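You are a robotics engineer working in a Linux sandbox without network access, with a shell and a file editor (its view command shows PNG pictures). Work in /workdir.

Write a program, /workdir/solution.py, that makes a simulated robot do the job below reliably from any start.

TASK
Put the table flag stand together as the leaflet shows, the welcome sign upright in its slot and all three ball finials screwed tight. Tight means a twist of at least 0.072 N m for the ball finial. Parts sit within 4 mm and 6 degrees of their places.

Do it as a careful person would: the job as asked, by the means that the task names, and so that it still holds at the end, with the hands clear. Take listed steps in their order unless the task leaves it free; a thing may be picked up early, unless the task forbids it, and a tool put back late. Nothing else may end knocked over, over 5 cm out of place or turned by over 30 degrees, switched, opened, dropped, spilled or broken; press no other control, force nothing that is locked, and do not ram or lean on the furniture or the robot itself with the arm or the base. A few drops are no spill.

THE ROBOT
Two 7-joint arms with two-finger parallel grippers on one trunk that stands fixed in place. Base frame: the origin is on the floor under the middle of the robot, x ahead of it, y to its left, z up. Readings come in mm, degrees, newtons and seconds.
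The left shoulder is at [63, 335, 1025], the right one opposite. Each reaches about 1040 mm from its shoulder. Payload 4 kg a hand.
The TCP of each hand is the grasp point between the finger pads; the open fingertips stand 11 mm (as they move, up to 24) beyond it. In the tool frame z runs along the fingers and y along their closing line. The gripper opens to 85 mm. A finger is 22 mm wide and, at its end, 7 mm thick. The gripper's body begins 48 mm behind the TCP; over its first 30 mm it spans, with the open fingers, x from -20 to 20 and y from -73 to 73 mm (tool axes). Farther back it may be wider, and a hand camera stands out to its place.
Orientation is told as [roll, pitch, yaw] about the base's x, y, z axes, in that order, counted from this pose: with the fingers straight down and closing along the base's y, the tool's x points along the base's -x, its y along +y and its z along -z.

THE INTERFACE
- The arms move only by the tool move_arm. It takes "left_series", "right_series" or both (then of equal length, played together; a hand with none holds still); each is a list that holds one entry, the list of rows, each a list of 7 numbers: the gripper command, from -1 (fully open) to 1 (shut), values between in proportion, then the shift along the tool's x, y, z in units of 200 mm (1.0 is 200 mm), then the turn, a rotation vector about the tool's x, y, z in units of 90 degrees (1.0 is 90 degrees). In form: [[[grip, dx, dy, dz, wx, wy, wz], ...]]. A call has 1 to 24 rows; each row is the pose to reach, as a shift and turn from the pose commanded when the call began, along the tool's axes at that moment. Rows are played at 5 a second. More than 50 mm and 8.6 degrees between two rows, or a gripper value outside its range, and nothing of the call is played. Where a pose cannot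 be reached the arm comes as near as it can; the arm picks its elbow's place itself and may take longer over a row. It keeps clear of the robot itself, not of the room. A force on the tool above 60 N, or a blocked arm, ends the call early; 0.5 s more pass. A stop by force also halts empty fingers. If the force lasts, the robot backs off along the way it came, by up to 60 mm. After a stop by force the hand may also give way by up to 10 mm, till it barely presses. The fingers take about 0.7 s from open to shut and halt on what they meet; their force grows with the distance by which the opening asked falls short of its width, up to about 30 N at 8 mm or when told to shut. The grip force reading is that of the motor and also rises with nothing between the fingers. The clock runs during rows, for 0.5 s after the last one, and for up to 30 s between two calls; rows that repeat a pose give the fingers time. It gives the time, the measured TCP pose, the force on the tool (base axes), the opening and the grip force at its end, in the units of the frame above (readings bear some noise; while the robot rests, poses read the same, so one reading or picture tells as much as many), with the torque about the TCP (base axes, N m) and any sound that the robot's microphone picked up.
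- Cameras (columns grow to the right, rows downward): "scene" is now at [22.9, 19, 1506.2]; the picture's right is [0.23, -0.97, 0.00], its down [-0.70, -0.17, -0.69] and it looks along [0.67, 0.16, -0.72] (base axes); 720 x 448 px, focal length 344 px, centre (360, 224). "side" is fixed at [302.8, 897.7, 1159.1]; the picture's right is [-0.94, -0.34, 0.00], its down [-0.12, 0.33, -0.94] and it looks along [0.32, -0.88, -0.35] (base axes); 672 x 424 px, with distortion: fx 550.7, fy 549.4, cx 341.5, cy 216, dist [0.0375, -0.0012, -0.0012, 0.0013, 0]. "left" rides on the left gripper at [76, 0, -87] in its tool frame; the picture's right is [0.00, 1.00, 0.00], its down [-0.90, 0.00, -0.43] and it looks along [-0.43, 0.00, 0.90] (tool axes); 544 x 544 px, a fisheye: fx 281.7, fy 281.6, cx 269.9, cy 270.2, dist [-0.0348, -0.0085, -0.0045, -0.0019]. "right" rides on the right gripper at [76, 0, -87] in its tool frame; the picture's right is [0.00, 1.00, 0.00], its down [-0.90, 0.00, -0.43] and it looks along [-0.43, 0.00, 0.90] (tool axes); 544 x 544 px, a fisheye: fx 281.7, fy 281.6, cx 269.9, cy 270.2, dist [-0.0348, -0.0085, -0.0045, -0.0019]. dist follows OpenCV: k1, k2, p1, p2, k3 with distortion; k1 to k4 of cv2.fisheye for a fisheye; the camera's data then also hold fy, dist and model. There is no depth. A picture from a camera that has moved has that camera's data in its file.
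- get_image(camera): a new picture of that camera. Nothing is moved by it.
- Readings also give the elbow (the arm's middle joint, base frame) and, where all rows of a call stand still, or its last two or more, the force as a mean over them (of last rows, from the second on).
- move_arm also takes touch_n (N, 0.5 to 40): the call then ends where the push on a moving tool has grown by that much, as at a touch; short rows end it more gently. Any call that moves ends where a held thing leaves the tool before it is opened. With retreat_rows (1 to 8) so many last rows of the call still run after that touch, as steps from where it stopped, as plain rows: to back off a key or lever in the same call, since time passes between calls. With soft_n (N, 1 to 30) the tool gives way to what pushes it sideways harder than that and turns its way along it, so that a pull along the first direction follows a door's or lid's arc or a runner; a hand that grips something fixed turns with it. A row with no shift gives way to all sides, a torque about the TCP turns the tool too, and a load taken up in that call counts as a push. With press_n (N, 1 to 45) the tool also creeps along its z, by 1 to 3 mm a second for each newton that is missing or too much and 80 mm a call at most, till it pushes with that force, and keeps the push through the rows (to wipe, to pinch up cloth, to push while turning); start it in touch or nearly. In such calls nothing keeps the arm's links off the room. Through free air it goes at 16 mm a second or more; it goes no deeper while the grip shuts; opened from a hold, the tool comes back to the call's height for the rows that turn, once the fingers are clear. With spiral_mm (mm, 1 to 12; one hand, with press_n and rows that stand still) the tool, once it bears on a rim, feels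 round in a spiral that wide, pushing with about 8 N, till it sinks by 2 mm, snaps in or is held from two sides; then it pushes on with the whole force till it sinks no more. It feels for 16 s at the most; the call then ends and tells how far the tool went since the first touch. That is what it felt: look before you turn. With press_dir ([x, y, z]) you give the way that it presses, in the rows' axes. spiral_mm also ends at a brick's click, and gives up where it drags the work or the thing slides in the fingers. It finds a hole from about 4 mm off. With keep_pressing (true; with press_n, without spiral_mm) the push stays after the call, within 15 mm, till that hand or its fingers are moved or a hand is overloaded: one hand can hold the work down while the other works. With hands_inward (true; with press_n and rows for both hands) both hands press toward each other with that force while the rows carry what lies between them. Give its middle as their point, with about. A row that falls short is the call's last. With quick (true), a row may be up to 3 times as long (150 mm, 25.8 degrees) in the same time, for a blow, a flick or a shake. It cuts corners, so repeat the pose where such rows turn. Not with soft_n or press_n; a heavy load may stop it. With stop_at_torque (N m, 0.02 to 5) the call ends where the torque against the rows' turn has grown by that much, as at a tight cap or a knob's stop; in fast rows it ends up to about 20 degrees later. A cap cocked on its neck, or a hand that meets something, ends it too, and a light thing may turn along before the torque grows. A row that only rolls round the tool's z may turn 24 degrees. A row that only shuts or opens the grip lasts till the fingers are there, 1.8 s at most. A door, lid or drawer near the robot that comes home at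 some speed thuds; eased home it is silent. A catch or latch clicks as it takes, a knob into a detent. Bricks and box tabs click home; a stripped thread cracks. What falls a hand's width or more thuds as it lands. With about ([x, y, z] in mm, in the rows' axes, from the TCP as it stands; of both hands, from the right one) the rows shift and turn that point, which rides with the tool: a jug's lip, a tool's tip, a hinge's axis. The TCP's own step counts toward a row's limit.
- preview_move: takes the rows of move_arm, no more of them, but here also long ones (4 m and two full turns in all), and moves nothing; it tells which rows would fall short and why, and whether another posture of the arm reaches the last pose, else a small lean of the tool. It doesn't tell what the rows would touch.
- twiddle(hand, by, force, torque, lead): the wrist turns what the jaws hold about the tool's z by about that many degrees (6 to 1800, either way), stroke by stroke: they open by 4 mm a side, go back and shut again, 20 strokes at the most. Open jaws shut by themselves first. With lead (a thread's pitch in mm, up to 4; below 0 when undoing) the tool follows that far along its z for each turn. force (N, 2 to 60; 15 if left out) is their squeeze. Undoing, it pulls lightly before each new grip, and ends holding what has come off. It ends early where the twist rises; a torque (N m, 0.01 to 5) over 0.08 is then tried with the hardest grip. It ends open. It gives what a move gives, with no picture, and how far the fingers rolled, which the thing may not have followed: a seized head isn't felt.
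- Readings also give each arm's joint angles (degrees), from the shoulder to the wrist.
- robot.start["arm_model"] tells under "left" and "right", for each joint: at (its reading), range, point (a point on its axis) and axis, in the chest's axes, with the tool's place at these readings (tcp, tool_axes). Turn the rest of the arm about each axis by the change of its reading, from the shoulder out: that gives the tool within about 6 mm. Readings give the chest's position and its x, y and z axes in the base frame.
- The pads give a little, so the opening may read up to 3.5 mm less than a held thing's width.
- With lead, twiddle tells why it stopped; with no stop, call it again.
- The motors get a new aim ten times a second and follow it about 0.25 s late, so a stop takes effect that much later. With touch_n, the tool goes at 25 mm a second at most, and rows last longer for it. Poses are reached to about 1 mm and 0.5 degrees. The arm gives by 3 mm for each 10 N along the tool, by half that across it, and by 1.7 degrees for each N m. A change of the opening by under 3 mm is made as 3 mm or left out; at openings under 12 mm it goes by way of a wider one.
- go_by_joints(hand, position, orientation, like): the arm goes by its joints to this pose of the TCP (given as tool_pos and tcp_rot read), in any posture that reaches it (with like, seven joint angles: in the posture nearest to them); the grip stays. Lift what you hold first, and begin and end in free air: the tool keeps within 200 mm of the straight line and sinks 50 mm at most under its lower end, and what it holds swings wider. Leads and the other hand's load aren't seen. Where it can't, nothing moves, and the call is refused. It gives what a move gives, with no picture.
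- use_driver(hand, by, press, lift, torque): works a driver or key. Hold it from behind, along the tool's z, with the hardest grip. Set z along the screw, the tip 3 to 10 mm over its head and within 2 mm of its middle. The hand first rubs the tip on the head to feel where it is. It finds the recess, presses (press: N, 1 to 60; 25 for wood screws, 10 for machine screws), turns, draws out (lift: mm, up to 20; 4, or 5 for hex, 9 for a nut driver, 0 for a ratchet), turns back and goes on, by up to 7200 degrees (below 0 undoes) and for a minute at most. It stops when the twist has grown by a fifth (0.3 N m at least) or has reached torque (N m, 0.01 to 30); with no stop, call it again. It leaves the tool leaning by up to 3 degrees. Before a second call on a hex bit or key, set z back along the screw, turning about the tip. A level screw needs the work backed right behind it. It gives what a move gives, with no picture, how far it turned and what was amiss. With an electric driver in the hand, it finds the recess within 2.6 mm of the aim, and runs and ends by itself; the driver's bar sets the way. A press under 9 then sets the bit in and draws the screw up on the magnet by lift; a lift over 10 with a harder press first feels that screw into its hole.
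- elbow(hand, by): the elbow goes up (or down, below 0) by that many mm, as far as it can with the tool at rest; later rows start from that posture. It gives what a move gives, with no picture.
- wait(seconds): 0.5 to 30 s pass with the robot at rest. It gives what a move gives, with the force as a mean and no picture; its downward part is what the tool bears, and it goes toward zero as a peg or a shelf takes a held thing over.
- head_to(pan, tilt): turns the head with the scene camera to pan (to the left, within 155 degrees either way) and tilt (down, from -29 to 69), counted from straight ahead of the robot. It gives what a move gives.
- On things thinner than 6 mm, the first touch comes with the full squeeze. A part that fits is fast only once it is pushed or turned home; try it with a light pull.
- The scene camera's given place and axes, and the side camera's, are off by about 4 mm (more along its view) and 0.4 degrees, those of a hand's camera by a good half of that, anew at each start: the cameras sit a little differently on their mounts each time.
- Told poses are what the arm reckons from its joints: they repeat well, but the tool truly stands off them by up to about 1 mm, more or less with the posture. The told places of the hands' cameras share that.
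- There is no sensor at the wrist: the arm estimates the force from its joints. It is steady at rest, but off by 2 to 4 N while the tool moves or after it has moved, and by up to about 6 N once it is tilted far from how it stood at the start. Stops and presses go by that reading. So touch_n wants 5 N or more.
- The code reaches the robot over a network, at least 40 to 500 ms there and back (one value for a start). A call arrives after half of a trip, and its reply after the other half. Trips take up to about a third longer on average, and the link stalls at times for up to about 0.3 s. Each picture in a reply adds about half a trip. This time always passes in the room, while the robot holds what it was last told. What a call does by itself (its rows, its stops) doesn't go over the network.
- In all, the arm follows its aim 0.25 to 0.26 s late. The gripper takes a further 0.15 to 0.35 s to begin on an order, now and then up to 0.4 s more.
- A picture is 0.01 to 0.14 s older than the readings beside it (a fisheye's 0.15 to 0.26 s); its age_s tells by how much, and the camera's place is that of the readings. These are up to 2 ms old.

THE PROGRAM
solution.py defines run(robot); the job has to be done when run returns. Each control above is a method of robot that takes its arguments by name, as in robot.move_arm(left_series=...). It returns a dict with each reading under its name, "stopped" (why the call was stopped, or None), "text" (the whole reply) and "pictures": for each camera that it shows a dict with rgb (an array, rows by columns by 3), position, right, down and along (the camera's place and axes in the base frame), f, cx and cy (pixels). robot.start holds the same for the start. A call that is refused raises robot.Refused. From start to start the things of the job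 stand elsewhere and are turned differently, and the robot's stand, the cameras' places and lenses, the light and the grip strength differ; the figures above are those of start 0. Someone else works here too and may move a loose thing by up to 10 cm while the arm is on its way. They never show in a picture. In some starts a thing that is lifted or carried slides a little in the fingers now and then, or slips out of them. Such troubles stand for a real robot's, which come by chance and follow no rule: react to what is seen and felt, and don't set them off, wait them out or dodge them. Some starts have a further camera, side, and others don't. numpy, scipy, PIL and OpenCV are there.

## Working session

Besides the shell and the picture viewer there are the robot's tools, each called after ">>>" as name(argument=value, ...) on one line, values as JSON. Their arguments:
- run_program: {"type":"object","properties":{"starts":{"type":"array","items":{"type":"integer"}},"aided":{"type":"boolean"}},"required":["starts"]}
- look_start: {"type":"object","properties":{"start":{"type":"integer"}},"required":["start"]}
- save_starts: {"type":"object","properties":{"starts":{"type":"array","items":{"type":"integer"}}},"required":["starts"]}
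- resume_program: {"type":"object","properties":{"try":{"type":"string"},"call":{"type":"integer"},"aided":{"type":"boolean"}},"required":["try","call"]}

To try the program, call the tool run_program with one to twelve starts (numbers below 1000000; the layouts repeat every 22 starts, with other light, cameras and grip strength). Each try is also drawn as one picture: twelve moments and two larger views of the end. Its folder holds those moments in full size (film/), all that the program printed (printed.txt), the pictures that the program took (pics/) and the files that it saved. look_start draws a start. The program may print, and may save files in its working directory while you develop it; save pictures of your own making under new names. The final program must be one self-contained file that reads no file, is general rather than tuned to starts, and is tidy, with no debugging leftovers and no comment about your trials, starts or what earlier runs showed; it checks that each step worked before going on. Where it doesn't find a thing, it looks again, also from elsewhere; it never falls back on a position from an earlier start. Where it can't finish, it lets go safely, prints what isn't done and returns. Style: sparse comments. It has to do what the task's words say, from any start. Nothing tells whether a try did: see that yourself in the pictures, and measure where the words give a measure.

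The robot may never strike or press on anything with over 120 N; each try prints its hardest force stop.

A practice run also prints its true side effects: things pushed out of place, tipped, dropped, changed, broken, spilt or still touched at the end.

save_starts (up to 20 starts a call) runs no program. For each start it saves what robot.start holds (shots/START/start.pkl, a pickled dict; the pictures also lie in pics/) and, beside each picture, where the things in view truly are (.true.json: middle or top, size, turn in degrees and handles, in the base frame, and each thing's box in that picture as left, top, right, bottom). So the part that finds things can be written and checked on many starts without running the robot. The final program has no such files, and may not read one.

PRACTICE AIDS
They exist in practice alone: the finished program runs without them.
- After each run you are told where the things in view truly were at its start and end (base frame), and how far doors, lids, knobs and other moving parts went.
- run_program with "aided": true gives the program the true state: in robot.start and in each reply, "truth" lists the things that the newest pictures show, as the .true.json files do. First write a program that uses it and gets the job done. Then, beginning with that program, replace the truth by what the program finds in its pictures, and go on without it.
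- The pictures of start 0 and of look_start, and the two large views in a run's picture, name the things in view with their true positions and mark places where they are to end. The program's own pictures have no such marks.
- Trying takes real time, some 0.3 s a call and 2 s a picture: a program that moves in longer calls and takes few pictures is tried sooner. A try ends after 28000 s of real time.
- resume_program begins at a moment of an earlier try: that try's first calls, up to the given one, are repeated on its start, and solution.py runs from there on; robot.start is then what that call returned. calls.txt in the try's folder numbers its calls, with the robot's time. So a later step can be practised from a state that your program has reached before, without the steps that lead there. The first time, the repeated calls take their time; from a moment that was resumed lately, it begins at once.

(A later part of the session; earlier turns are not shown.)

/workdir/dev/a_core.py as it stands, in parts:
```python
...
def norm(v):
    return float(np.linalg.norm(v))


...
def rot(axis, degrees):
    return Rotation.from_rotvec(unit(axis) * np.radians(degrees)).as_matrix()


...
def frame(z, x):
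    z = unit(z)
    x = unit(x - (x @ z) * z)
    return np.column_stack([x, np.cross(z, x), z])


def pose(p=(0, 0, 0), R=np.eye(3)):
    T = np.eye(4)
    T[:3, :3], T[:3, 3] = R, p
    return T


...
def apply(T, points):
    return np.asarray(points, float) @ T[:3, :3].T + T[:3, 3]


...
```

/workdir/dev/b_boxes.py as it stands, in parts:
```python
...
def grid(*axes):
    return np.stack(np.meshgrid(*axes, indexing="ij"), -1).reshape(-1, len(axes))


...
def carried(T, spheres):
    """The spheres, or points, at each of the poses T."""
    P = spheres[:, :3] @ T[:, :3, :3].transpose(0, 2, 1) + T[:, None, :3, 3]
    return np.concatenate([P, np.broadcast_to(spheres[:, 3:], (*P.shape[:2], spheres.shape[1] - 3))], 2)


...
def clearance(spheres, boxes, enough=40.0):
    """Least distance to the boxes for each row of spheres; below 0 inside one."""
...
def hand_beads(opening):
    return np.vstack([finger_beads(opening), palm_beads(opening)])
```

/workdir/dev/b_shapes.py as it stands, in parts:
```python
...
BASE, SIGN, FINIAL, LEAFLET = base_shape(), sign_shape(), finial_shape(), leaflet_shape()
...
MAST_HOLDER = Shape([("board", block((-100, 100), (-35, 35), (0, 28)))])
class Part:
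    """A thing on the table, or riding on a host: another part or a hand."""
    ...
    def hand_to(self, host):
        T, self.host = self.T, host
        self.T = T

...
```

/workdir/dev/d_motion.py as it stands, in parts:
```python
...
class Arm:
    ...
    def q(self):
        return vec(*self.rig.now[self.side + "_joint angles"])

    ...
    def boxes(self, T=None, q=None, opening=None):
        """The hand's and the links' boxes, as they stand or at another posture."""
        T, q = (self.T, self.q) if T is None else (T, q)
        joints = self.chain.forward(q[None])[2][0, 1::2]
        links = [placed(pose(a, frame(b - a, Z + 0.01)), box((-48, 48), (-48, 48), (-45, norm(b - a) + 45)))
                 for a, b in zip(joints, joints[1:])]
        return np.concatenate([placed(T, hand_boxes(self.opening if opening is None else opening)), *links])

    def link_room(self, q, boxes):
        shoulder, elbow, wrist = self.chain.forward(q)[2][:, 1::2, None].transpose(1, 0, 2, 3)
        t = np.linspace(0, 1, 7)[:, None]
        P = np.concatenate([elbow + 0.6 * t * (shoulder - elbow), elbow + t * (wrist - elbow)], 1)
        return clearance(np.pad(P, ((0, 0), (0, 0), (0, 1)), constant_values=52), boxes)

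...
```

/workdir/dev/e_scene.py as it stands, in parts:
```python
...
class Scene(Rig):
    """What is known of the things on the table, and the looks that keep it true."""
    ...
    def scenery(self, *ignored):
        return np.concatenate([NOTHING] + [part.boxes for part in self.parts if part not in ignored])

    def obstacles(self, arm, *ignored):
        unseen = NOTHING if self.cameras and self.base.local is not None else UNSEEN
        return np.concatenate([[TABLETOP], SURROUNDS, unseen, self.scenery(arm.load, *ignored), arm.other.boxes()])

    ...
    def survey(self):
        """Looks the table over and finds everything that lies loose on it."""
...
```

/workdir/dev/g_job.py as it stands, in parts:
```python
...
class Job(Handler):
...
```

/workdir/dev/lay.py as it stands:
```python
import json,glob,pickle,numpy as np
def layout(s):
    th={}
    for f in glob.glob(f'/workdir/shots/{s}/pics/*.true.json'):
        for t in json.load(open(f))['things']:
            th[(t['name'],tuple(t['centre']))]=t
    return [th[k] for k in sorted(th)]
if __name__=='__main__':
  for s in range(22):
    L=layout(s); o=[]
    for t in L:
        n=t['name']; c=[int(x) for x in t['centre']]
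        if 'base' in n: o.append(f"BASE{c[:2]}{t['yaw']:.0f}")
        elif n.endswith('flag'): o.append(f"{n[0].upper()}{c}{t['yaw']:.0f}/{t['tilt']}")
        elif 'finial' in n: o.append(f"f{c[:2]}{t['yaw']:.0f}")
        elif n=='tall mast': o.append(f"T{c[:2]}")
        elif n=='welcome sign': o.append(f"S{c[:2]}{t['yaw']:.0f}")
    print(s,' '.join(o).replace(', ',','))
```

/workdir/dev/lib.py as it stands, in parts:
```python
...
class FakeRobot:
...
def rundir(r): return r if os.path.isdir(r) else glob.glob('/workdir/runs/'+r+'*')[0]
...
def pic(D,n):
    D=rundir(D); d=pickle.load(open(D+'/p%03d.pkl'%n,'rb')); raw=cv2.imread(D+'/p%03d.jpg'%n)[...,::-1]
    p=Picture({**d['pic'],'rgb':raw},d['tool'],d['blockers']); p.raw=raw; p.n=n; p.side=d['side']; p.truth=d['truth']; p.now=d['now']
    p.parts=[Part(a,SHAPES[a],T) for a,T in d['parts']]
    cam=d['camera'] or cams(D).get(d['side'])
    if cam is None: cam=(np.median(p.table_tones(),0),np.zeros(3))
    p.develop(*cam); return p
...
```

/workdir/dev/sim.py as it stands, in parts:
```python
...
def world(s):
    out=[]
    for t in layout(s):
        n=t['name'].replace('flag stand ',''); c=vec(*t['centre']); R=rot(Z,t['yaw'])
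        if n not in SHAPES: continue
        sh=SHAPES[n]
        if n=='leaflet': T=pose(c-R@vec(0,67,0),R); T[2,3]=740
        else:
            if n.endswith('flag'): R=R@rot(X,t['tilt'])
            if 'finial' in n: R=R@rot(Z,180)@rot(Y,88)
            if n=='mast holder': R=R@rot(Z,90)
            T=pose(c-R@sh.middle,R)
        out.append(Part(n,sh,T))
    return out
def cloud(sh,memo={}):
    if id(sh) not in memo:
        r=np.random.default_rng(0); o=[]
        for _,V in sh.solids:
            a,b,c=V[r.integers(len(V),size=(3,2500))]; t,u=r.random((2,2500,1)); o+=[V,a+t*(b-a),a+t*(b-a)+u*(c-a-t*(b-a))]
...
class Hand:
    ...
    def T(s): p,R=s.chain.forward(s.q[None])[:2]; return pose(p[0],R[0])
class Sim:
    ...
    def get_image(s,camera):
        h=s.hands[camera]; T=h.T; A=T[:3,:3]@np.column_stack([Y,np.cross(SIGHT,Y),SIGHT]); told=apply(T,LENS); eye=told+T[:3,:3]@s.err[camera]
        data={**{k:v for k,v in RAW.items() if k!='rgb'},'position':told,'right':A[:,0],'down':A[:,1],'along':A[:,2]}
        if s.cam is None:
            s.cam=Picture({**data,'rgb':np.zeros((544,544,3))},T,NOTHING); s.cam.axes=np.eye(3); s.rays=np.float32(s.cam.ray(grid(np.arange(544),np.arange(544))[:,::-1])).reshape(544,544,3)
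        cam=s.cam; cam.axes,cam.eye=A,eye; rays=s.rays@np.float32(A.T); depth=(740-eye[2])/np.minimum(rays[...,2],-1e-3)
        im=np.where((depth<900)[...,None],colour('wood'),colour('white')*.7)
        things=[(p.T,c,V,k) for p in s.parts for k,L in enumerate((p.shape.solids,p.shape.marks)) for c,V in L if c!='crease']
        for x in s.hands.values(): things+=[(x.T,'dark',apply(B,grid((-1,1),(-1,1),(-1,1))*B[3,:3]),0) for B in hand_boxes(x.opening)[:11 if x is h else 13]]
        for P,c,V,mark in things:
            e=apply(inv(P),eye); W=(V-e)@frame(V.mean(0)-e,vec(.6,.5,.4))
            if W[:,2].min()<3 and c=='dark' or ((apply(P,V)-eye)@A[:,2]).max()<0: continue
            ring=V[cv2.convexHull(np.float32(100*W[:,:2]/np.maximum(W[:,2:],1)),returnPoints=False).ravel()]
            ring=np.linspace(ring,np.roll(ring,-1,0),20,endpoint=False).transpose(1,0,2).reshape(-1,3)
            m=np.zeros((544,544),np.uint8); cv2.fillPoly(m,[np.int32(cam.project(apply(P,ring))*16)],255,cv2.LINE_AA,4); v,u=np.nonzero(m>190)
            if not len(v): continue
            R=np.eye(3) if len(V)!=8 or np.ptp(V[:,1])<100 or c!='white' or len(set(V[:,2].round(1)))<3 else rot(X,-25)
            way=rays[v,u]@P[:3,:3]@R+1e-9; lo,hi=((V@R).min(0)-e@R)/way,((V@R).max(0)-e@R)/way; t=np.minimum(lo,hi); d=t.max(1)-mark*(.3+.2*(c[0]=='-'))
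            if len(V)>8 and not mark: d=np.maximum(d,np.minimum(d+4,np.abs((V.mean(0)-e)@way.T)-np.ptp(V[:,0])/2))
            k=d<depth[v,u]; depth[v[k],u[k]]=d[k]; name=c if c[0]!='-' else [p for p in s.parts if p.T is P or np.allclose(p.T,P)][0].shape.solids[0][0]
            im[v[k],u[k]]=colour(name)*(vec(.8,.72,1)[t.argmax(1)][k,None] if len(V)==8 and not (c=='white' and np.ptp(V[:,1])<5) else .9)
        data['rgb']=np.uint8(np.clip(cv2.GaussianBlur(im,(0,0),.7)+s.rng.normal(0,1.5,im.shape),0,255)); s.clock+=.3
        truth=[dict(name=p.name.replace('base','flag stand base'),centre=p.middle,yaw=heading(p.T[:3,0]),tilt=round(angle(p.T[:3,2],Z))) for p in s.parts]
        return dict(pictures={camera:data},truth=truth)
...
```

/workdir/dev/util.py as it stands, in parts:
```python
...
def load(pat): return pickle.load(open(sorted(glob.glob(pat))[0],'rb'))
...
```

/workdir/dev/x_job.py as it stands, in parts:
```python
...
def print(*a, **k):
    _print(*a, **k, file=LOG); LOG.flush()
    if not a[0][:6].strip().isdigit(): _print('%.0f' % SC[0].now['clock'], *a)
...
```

View /tmp/m.png

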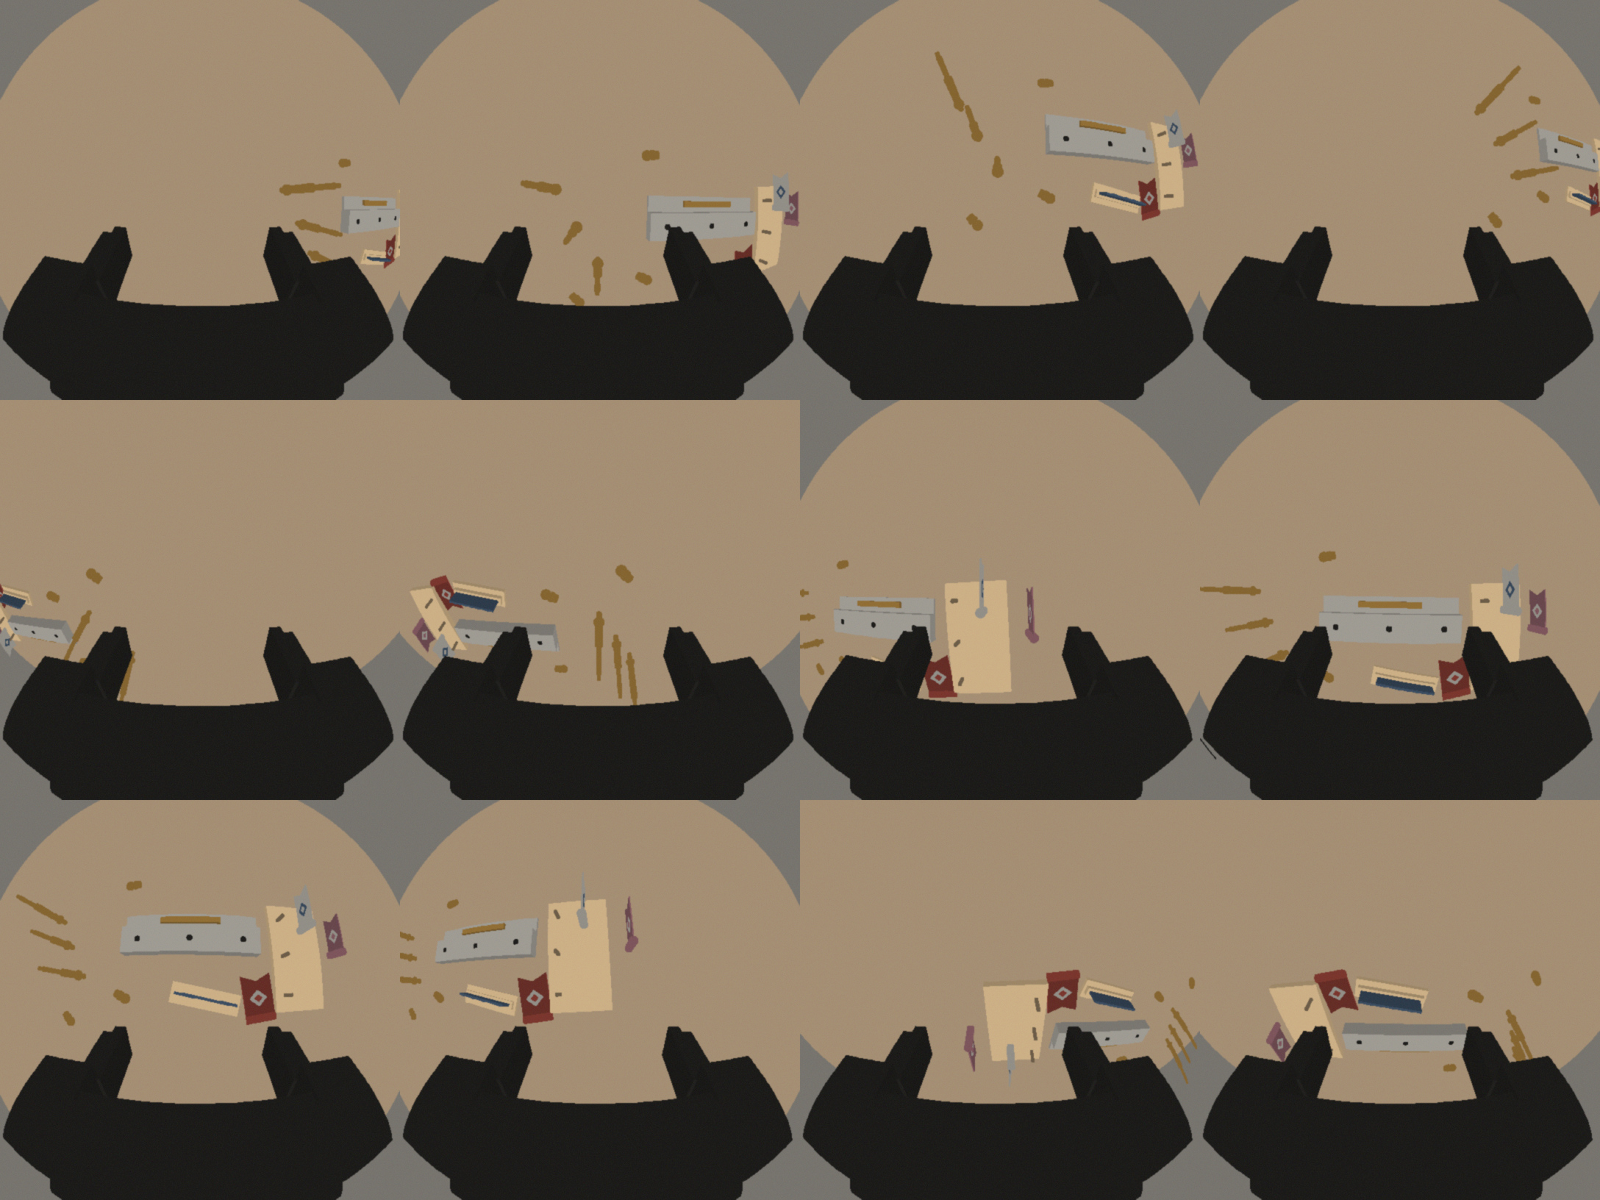

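```bash
cd /workdir/dev; python - <<'E'
s=open('sim.py').read()
s=s.replace("""        out.append(Part(n,sh,T))
    return out""","""        out.append(Part(n,sh,T))
    names=[p.name for p in out]
    if 'leaflet' not in names: out.append(Part('leaflet',LEAFLET,pose((890,30,740),rot(Z,-90))))
    if 'mast holder' not in names:
        f=np.array([p.T[:3,3] for p in out if p.name.endswith('mast')]); out.append(Part('mast holder',MAST_HOLDER,pose((*f.mean(0)[:2],740),frame(Z,f[0]-f[1]))))
    return out""")
open('sim.py','w').write(s)
E
cat > tsurvey.py <<'E'
from lib import *
import lib
from lay import layout
def tr(part,truth):
    ts=[t for t in truth if t['name']==part.name.replace('base','flag stand base')]
    if part.local is None: return 'NONE'
    if not ts: return str(part.T[:3,3].round())
    t=min(ts,key=lambda t:norm(part.middle-t['centre'])); return '%.0f'%norm(part.middle-t['centre'])
for D in sys.argv[1:]:
    D=rundir(D); ps=[pic(D,i) for i in range(1,13)]; truth=[t for p in ps for t in p.truth] or layout(int(D.split('start')[1])%22)
    s=Scene(FakeRobot(ps[0].now)); s.overview=lambda: ps; s.examine=lambda p: True; Q={}
    loc=s.locate
    def locate(kind,*a,**k):
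        r=loc(kind,*a,**k); Q[kind[0].name]=[round(float(q),2) for q,_ in r][:len(kind)+1]; return r
    s.locate=locate; t=time.time(); s.survey()
    print(D[-12:],'%.0fs'%(time.time()-t),' '.join('%s:%s'%(p.name[:4],tr(p,truth)) for p in s.parts if 'holder' not in p.name or 'flag' in p.name)); print('    ',{k[:6]:v for k,v in Q.items()})
E
ls /workdir/runs | tail -20; export OMP_NUM_THREADS=1; (python sim.py 7 > /tmp/s7.txt 2>&1 &) ; python tsurvey.py $(ls -d /workdir/runs/027*)
```

```text
020_start33
020_start34
020_start37
020_start38
020_start39
020_start40
020_start41
020_start43
021_start37
022_start37
023_start0
024_start7
025_start7
026_start7
027_start0
027_start12
027_start17
027_start21
027_start7
027_start9
s/027_start0 6s leaf:29 base:1 welc:1 tall:0 shor:1 shor:1 pink:1 red :2 whit:1 ball:2 ball:2 ball:1 flag:2
     {'leafle': [0.74, 0.54], 'base': [0.46, 0.34], 'welcom': [0.44, 0.25], 'tall m': [0.69, 0.46], 'short ': [0.68, 0.62, 0.24], 'pink f': [0.55], 'red fl': [0.78], 'white ': [0.67], 'ball f': [0.7, 0.68, 0.62], 'flag h': [0.47, 0.32]}
/027_start12 6s leaf:32 base:1 welc:2 tall:1 shor:1 shor:1 pink:1 red :1 whit:2 ball:1 ball:1 ball:1 flag:0
     {'leafle': [0.76, 0.55], 'base': [0.46, 0.26], 'welcom': [0.52, 0.4], 'tall m': [0.73, 0.52], 'short ': [0.74, 0.7, 0.25], 'pink f': [0.52], 'red fl': [0.75], 'white ': [0.37], 'ball f': [0.73, 0.66, 0.64], 'flag h': [0.5, 0.38]}
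/027_start17 6s leaf:28 base:2 welc:1 tall:1 shor:1 shor:1 pink:1 red :2 whit:1 ball:2 ball:1 ball:2 flag:1
     {'leafle': [0.74, 0.55], 'base': [0.54, 0.32], 'welcom': [0.43], 'tall m': [0.66, 0.5], 'short ': [0.64, 0.59, 0.23], 'pink f': [0.45, 0.17], 'red fl': [0.75], 'white ': [0.39], 'ball f': [0.68, 0.65, 0.64], 'flag h': [0.5, 0.33]}
/027_start21 6s leaf:30 base:0 welc:0 tall:0 shor:2 shor:2 pink:1 red :1 whit:1 ball:2 ball:2 ball:1 flag:2
     {'leafle': [0.72, 0.54], 'base': [0.47, 0.27], 'welcom': [0.46, 0.32], 'tall m': [0.77, 0.54], 'short ': [0.69, 0.65, 0.27], 'pink f': [0.49], 'red fl': [0.52, 0.28], 'white ': [0.76], 'ball f': [0.71, 0.68, 0.64], 'flag h': [0.46, 0.29]}
s/027_start7 6s leaf:32 base:2 welc:1 tall:1 shor:1 shor:1 pink:2 red :4 whit:1 ball:2 ball:2 ball:2 flag:1
     {'leafle': [0.71, 0.55], 'base': [0.48, 0.3], 'welcom': [0.5, 0.41], 'tall m': [0.67, 0.5], 'short ': [0.64, 0.62, 0.24], 'pink f': [0.51], 'red fl': [0.37, 0.13], 'white ': [0.4], 'ball f': [0.72, 0.65, 0.6], 'flag h': [0.38, 0.26]}
s/027_start9 6s leaf:32 base:1 welc:1 tall:1 shor:3 shor:1 pink:1 red :1 whit:1 ball:1 ball:1 ball:3 flag:1
     {'leafle': [0.74, 0.55], 'base': [0.47, 0.27], 'welcom': [0.53, 0.4], 'tall m': [0.66, 0.5], 'short ': [0.63, 0.62, 0.26], 'pink f': [0.75, 0.23], 'red fl': [0.49], 'white ': [0.42], 'ball f': [0.71, 0.7, 0.65], 'flag h': [0.51, 0.29]}
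```

```bash
cd /workdir/dev; export OMP_NUM_THREADS=1; (timeout 500 python sim.py 12 > /tmp/s12.txt 2>&1 &) ; sleep 200; cat /tmp/s7.txt /tmp/s12.txt | cut -c1-400; grep -E "STEP|Could" /tmp/sim7/log.txt | cut -c1-150
```

```text
SIM: off-centre grasp pink flag 2.6746529298274266
137 Could not bring the pink flag forward: the fingers closed to 11 mm
209 Could not bring the pink flag forward: the fingers closed to 12 mm
263 Could not bring the pink flag forward: the fingers closed to 12 mm
444 Could not bring the pink flag forward: the right arm finds no way back
444 Could not bring the pink flag forward: the right arm finds no way back
444 Could not bring the pink flag forward: the right arm finds no way back
444 Could not bring the pink flag forward: the right arm finds no way back
444 Could not bring the pink flag forward: the right arm finds no way back
444 Could not bring the pink flag forward: the right arm finds no way back
444 Could not bring the pink flag forward: the right arm finds no way back
462 Not done: the tall mast isn't mounted; the short mast isn't mounted; the short mast isn't mounted; the pink flag isn't mounted; the red flag isn't mounted; the white flag isn't mounted; the ball finial isn't mounted; the ball finial isn't mounted; the ball finial isn't mounted; a finial isn't tight; a finial isn't tight; a finial isn't tight
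462 cpu 102 pictures 52
7 end [('ball ', None, 0), ('ball ', None, 0), ('ball ', None, 0), ('pink ', None, 12.0), ('red f', None, 35.0), ('short', None), ('short', None), ('tall ', None), ('welco', 'base'), ('white', None, 89.0)]
597 Could not put the white flag on: the fingers closed to 10 mm
SIM: fell white flag 13.500022827116254
871 Could not put the red flag on: there is no grasp for the red flag
912 Could not put the red flag on: there is no grasp for the red flag
946 Could not put the red flag on: there is no grasp for the red flag
1070 Could not put the red flag on: there is no grasp for the red flag
1133 Could not put the red flag on: there is no grasp for the red flag
1171 Could not put the red flag on: there is no grasp for the red flag
1194 stopped early
1194 cpu 91 pictures 129
12 end [('ball ', None, 0), ('ball ', None, 0), ('ball ', None, 0), ('pink ', 'short', -45.1), ('red f', None, -80.0), ('short', 'base'), ('short', 'base'), ('tall ', 'base'), ('welco', 'base'), ('white', 'short', -30.1)]
   102 STEP ['bring the pink flag forward'] cpu 10
Could not bring the pink flag forward: the fingers closed to 11 mm
   172 STEP ['bring the pink flag forward'] cpu 14
Could not bring the pink flag forward: the fingers closed to 12 mm
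   236 STEP ['bring the pink flag forward'] cpu 18
Could not bring the pink flag forward: the fingers closed to 12 mm
   361 STEP ['put the sign in its slot'] cpu 31
   444 STEP ['bring the pink flag forward'] cpu 55
Could not bring the pink flag forward: the right arm finds no way back
Could not bring the pink flag forward: the right arm finds no way back
Could not bring the pink flag forward: the right arm finds no way back
Could not bring the pink flag forward: the right arm finds no way back
Could not bring the pink flag forward: the right arm finds no way back
Could not bring the pink flag forward: the right arm finds no way back
Could not bring the pink flag forward: the right arm finds no way back
```

```bash
cd /workdir/dev; cut -c1-260 /tmp/sim7/log.txt | head -60; echo; cut -c1-230 /tmp/sim12/log.txt | sed -n '/put the white flag on/,$p' | head -50
```

```text
     0 survey 
    84  survey []
    84 review 
   102 examine base True p14 [712.5 164.2 755.9] err [0.5 0.2 0.9] yaw -95/-95 tilt 0/0
   102 STEP ['bring the pink flag forward'] cpu 10
   118 examine pink flag True p16 [803.4  27.8 767.2] err [ 0.4 -0.2  0.2] yaw -73/-73 tilt 0/0
   118 set_aside pink flag
   118 pick pink flag left w2 slew 0 lean 45 [798.3  43.5 795.5]
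Could not bring the pink flag forward: the fingers closed to 11 mm
   142 review 
   172 examine base True p19 [712.  164.  755.8] err [0.  0.  0.8] yaw -95/-95 tilt 0/0
   172 STEP ['bring the pink flag forward'] cpu 14
   189 examine pink flag True p21 [800.3  27.2 767.8] err [0.4 0.1 0.3] yaw -78/-78 tilt 0/0
   189 set_aside pink flag
   189 pick pink flag left w2 slew 0 lean 45 [796.7  43.3 796.1]
Could not bring the pink flag forward: the fingers closed to 12 mm
   213 review 
   236 examine base True p24 [712.  164.3 755.3] err [0.  0.3 0.3] yaw -95/-95 tilt 0/0
   236 STEP ['bring the pink flag forward'] cpu 18
   249 examine pink flag True p26 [797.3  26.6 768. ] err [0.4 0.1 0.5] yaw -83/-83 tilt 0/0
   249 set_aside pink flag
   249 pick pink flag left w2 slew 0 lean 45 [795.3  43.  796.3]
Could not bring the pink flag forward: the fingers closed to 12 mm
   267 survey 
   340  survey []
   340 review 
   361 examine base True p41 [712.4 164.1 755.7] err [0.4 0.1 0.7] yaw -95/-95 tilt 0/0
   361 STEP ['put the sign in its slot'] cpu 31
   371 examine welcome sign True p43 [592.6 195.7 766.6] err [ 0.6 -0.3  0.6] yaw -87/-87 tilt 0/0
   371 pick welcome sign left w4 slew 0 lean 30 [592.1 204.6 794.3]
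   389  close_in left open 3.5 off [ 0. -0. -0.] F [0, 0, 0] | f4 p44 welcom 66/88 d[-0.5 -0.   0. ] err [ 0.1 -0.3  0.6] yaw -87/-87 tilt 0/0
   392  fit_load f5 p45 welcom 47/58 d[ 0.1 -0.6  0.3] err [ 0.1 -0.9  0.9] yaw -87/-87 tilt 2/0
   404  carry True lean 28
   431  fit_load f6 p46,47,48 base 284/425 189/297 260/343 d[-0.3  0.1  0.8] err [0.1 0.2 0.8] yaw -95/-95 tilt 0/0; welcom 44/58 62/76 110/126 d[-0.1 -0.9 -0.3] err [-0.1  0.1  0.6] yaw 85/85 tilt 2/2
   435   ! move_arm touch 
   437  fit_load f7 p49,50 base 317/457 242/350 d[-0.  -0.   0.8] err [0.  0.2 0.8] yaw -95/-95 tilt 0/0; welcom 47/57 54/62 d[-0.1  0.1  0.2] err [-0.2  0.1  0.8] yaw 85/85 tilt 0/0
   437  offset [0.2 0.3 0.3]
   444  offset [ 0.1 -0.   0. ]
   444  confirm f8 p51,52 base 328/479 302/425 d[0.  0.  0.5] err [0.1 0.2 0.5] yaw -95/-95 tilt 0/0; welcom 65/88 69/80 d[-0.  -0.   0.5] err [0.  0.2 0.5] yaw 85/85 tilt 0/0
   444 STEP ['bring the pink flag forward'] cpu 55
Could not bring the pink flag forward: the right arm finds no way back
   444 review 
Could not bring the pink flag forward: the right arm finds no way back
   444 review 
Could not bring the pink flag forward: the right arm finds no way back
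   444 survey 
Could not bring the pink flag forward: the right arm finds no way back
   444 review 
Could not bring the pink flag forward: the right arm finds no way back
   444 review 
Could not bring the pink flag forward: the right arm finds no way back
   444 review 
Could not bring the pink flag forward: the right arm finds no way back
Not done: the tall mast isn't mounted; the short mast isn't mounted; the short mast isn't mounted; the pink flag isn't mounted; the red flag isn't mounted; the white flag isn't mounted; the ball finial isn't mounted; the ball finial isn't mounted; the ball fin
cpu 102 pictures 52

   542 STEP ['put the white flag on', 'put the pink flag on', 'put the red flag on'] cpu 40
   576 examine white flag True p67 [ 756.2 -214.9  781.3] err [0.2 0.1 0.3] yaw 0/0 tilt 0/0
   576 pick white flag right w2 slew 0 lean 30 [ 735.9 -214.9  812.1]
Could not put the white flag on: the fingers closed to 10 mm
   602 review 
   622 examine base True p70 [705.9  -5.9 755.6] err [-0.1  0.1  0.6] yaw 89/89 tilt 0/0
   622  inspect f25 p69,70 base 140/261 187/296 d[-0.1  0.2  0.8] err [-0.2  0.3  0.8] yaw 89/89 tilt 0/0; welcom 24/32 26/30 d[-0.1  0.2  0.8] err [-0.2  0.3  0.8] yaw -91/-91 tilt 0/0
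   622  inspect f26 p69,70 base 145/260 181/294 d[0.  0.  0.7] err [-0.2  0.4  0.7] yaw 89/89 tilt 0/0; tall m 44/62 53/84 d[-0.  -0.   0.7] err [-0.2  0.3  0.7] tilt 0/0
   622  inspect f27 p69,70 base 149/260 186/294 d[-0.   0.   0.8] err [-0.2  0.4  0.8] yaw 89/89 tilt 0/0; short  16/18 58/85 d[-0.1 -0.2  0.8] err [-0.1  0.1  0.8] tilt 0/0
   622  inspect f28 p69,70 base 141/260 184/293 d[-0.1  0.   0.8] err [-0.2  0.4  0.8] yaw 89/89 tilt 0/0; short  36/52 13/17 d[-0.   0.   0.7] err [-0.1  0.4  0.7] tilt 0/0
   622 STEP ['put the white flag on', 'put the pink flag on', 'put the red flag on'] cpu 43
   660 examine white flag True p74 [ 576.1 -326.3  744.5] err [0.3 0.2 0.3] yaw -63/-63 tilt 90/90
   660 pick white flag right w55 slew 0 lean 5 [ 571.5 -317.   761.6]
   680  close_in right open 54.6 off [-0.  0. -0.] F [0, 0, 0] | f29 p75 white  124/167 d[-0.6  0.4  0.3] err [-0.2  0.6  0.7] yaw -63/-63 tilt 90/90
   683  fit_load f30 p76 white  130/176 d[-0.   0.1  0.2] err [-0.3  0.6  0.5] yaw -63/-63 tilt 90/90
   696  carry True lean 91
   707  fit_load f31 p77,78 base 103/180 56/115 d[-0.2 -0.6  0.4] err [-0.4 -0.2  0.4] yaw 89/89 tilt 0/0; short  84/111 8/12 d[-0.6 -0.6  0.3] err [-0.7 -0.3  0.2] tilt 0/0; white  83/177 106/200 d[0.  0.1 0. ] err [-0.8 -0.3  0.
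   713   ! move_arm touch 
   715  fit_load f32 p79,80 base 156/233 29/57 d[-0.3 -0.   0.3] err [-0.7 -0.2  0.3] yaw 89/89 tilt 0/0; short  66/85 6/9 d[-0.2  0.   0.1] err [-0.7 -0.2  0.1] tilt 0/0; white  89/176 80/115 d[ 0. -0. -0.] err [-0.8 -0.3  0. ] y
   715  offset [0.2 0.1 0.3]
   722  offset [0.1 0.  0.1]
   722  confirm f33 p81,82 base 162/224 60/127 d[0.1 0.  0.2] err [-0.6 -0.2  0.2] yaw 89/89 tilt 0/0; short  50/67 24/37 d[-0. -0.  0.] err [-0.7 -0.2  0. ] tilt 0/0; white  83/166 108/173 d[-0. -0. -0.] err [-0.7 -0.2  0. ] yaw 
   722 STEP ['put the pink flag on', 'put the red flag on'] cpu 48
   767 examine pink flag True p84 [ 716.1 -293.2  767.1] err [ 0.1 -0.2  0.1] yaw 3/3 tilt 0/0
   767 pick pink flag right w2 slew 0 lean 15 [ 699.7 -293.9  799.5]
   788  close_in right open 1.4 off [ 0. -0. -0.] F [0, 0, 0] | f34 p85 pink f 74/126 d[-0.5 -0.1 -0. ] err [-0.4 -0.3  0. ] yaw 3/3 tilt 0/0
   791  fit_load f35 p86 pink f 36/46 d[-0.5  0.1  0.3] err [-0.8 -0.1  0.4] yaw 3/3 tilt 0/0
   800  carry True lean 15
   820  fit_load f36 p87,88,89 base 111/204 95/145 111/196 d[ 0.3 -0.1  0.4] err [-0.2 -0.3  0.4] yaw 89/89 tilt 0/0; short  35/42 66/94 72/94 d[-0.  -0.   0.3] err [-0.4 -0.4  0.3] tilt 0/0; pink f 37/45 112/154 64/84 d[ 0.1  0.2
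   826   ! move_arm touch 
   829  fit_load f37 p90,91 base 130/216 114/195 d[-0.2 -0.1  0.7] err [-0.4 -0.4  0.7] yaw 89/89 tilt 0/0; short  24/32 30/40 d[-0.6 -0.5  0.7] err [-0.9 -0.8  0.7] tilt 0/0; pink f 36/43 45/61 d[-0.3 -0.3  0.3] err [-0.8 -0.7  0
   829  offset [ 0.6 -0.6  0.4]
   836  offset [ 0.2 -0.1  0.4]
   836  confirm f38 p92,93 base 104/194 111/196 d[0.2 0.2 0.5] err [-0.2 -0.1  0.5] yaw 89/89 tilt 0/0; short  23/28 37/49 d[0.2 0.3 0.5] err [-0.4 -0.3  0.5] tilt 0/0; pink f 77/114 87/117 d[0.2 0.4 0.1] err [-0.6 -0.4  0.3] yaw 
   836 STEP ['put the red flag on'] cpu 60
   871 examine red flag True p95 [ 590.9 -127.1  744. ] err [-0.1 -0.1  0. ] yaw 9/9 tilt 90/90
   871 set_aside red flag
   871  set_aside False
Could not put the red flag on: there is no grasp for the red flag
   871 review 
   887 examine base True p97 [706.   -5.9 755.7] err [-0.   0.1  0.7] yaw 89/89 tilt 0/0
   887  inspect f39 p96,97 base 113/233 158/239 d[ 0.3 -0.1  0.9] err [0.2 0.1 0.9] yaw 89/89 tilt 0/0; welcom 25/30 16/24 d[0.3 0.1 0.9] err [0.3 0.3 0.9] yaw -91/-91 tilt 0/0
   887  inspect f40 p96,97 base 119/233 155/239 d[0.  0.  0.8] err [0.3 0.1 0.8] yaw 89/89 tilt 0/0; tall m 43/57 74/103 d[-0.   0.1  0.7] err [0.3 0.1 0.7] tilt 0/0
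   887  inspect f41 p96,97 base 114/233 160/238 d[-0.  -0.1  0.9] err [ 0.3 -0.   0.9] yaw 89/89 tilt 0/0; short  16/21 27/34 d[0.1 0.1 0.8] err [0.2 0.1 0.8] tilt 0/0; pink f 95/125 76/90 d[0.3 0.1 0.5] err [0.1 0.1 0.7] yaw 44/4
   887  inspect f42 p96,97 base 119/233 159/239 d[0.  0.1 0.8] err [0.3 0.  0.8] yaw 89/89 tilt 0/0; short  21/23 32/47 d[-0.1  0.1  0.6] err [0.2 0.1 0.6] tilt 0/0; white  46/78 77/159 d[-0.1  0.2  0.6] err [0.2 0.1 0.6] yaw 59/5
   887 STEP ['put the red flag on'] cpu 64
   912 examine red flag True p99 [ 591.2 -126.7  744.2] err [0.2 0.3 0.2] yaw 9/9 tilt 90/90
   912 set_aside red flag
   912  set_aside False
Could not put the red flag on: there is no grasp for the red flag
```

```bash
cd /workdir/dev; cat tplan.py; cat > restore.py <<'E'
from lib import *
def restore(D,n):
    D=rundir(D); d=pickle.load(open(D+'/p%03d.pkl'%n,'rb')); j=Job(FakeRobot(d['now'])); j.cameras={a:1 for a in j.arms}
    for p,(_,T) in zip(j.parts,d['parts']): p.local=T
    for p,h in zip(j.parts,d['hosts']):
        if isinstance(h,int): p.hand_to(j.parts[h])
        elif h: a=j.arms[h=='right']; p.hand_to(a); a.load=p
    return j
def sketch(j,extra=(),out='/tmp/m.png'):
    ims=[]
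    for A,o in ((np.array([[0,-1,0],[-1,0,0]]),(700,1050)),(np.array([[1,0,0],[0,0,-1]]),(0,1500))):
        im=np.full((1050,1400 if not ims else 1100,3),255,np.uint8)
        for bs,c in ((j.scenery(j.leaflet),(0,120,0)),(j.arms[0].boxes(),(255,0,0)),(j.arms[1].boxes(),(0,0,255)),(extra,(0,0,0))):
            for B in bs: cv2.polylines(im,[cv2.convexHull(np.int32(apply(B,grid((-1,1),(-1,1),(-1,1))*B[3,:3])@A.T+o))],True,c,1,cv2.LINE_AA)
        ims.append(im)
    cv2.imwrite(out,cv2.resize(np.hstack(ims),None,fx=.6,fy=.6,interpolation=cv2.INTER_AREA))
E
python - <<'E'
from restore import *
j=restore('/tmp/sim7',52); sketch(j)
for a in j.arms: print(a.side,a.q,a.T[:3,3], clearance(carried(a.T[None],hand_beads(a.opening)),j.obstacles(a)), a.link_room(a.q[None],j.obstacles(a)))
E
```

```text
from lib import *
def desc(plan,part=None):
    _,arm,g,T,_,seat=plan
    return '%s%.0f/%.0f%s'%(arm.side[0],g.width,angle(T[:3,2],-Z),'s%d'%g.slew if g.slew else '')
class Dry(Job):
    def find(s,p): return True
    def pick(s,p,plan): s.out.append(p.name[:2]+':'+desc(plan)); plan.arm.load=p; s.last=plan
    def put_down(s,arm,goal): arm.load.T=goal.seats[0]; arm.load=None; s.out[-1]+='>aside'
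    def insert(s,arm,goal):
        p=arm.load; p.host=goal.host; p.local=goal.seats[s.last.seat]; arm.load=None
        if p in s.flags: s.out[-1]+='@%d'%(15*(s.last.seat//2)-75)
    def aim(s,flag,offset=0,tolerance=2):
        for _ in range(6):
            e=s.flag_error(flag,offset)
            if abs(e)<tolerance: return
            a,path,turn=s.turning_plan(flag.host,e); s.out.append('t%.0f'%turn); flag.host.T=flag.host.T@pose(R=rot(Z,turn))
    def tighten(s,f):
        a,sh,path=s.screwing_plan(f); s.out.append('[%s%.0f/%.0f]'%(a.side[0],sh[1],sh[2])); s.tight.add(f)
    def survey(s): pass
    def recover(s): pass
def load_job(D):
    j=Dry(FakeRobot(START)); j.cameras={1:1}; j.out=[]
    for n,T in pickle.load(open(D+'/found.pkl','rb')):
        p=[p for p in j.parts if p.name==n.replace('flag stand ','') and p.local is None][0]; p.T=T
    return j
if __name__=='__main__':
  for D in RUNS[int(sys.argv[1]):int(sys.argv[2])]:
    if D.endswith('28'): continue
    j=load_job(D); t0=time.time(); ok=j.assemble()
    print(D[-2:],ok,'%.0fs'%(time.time()-t0),' '.join(j.out),flush=True)
left [  29.69   70.36    0.88   31.35   26.03   91.46 -116.88] [684.95 135.47 833.62] [21.94] [38.63]
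right [ 44.05  93.58 -78.15  46.55 -35.19 -84.87  -9.82] [634.64 264.56 796.56] [16.32] [23.97]
```

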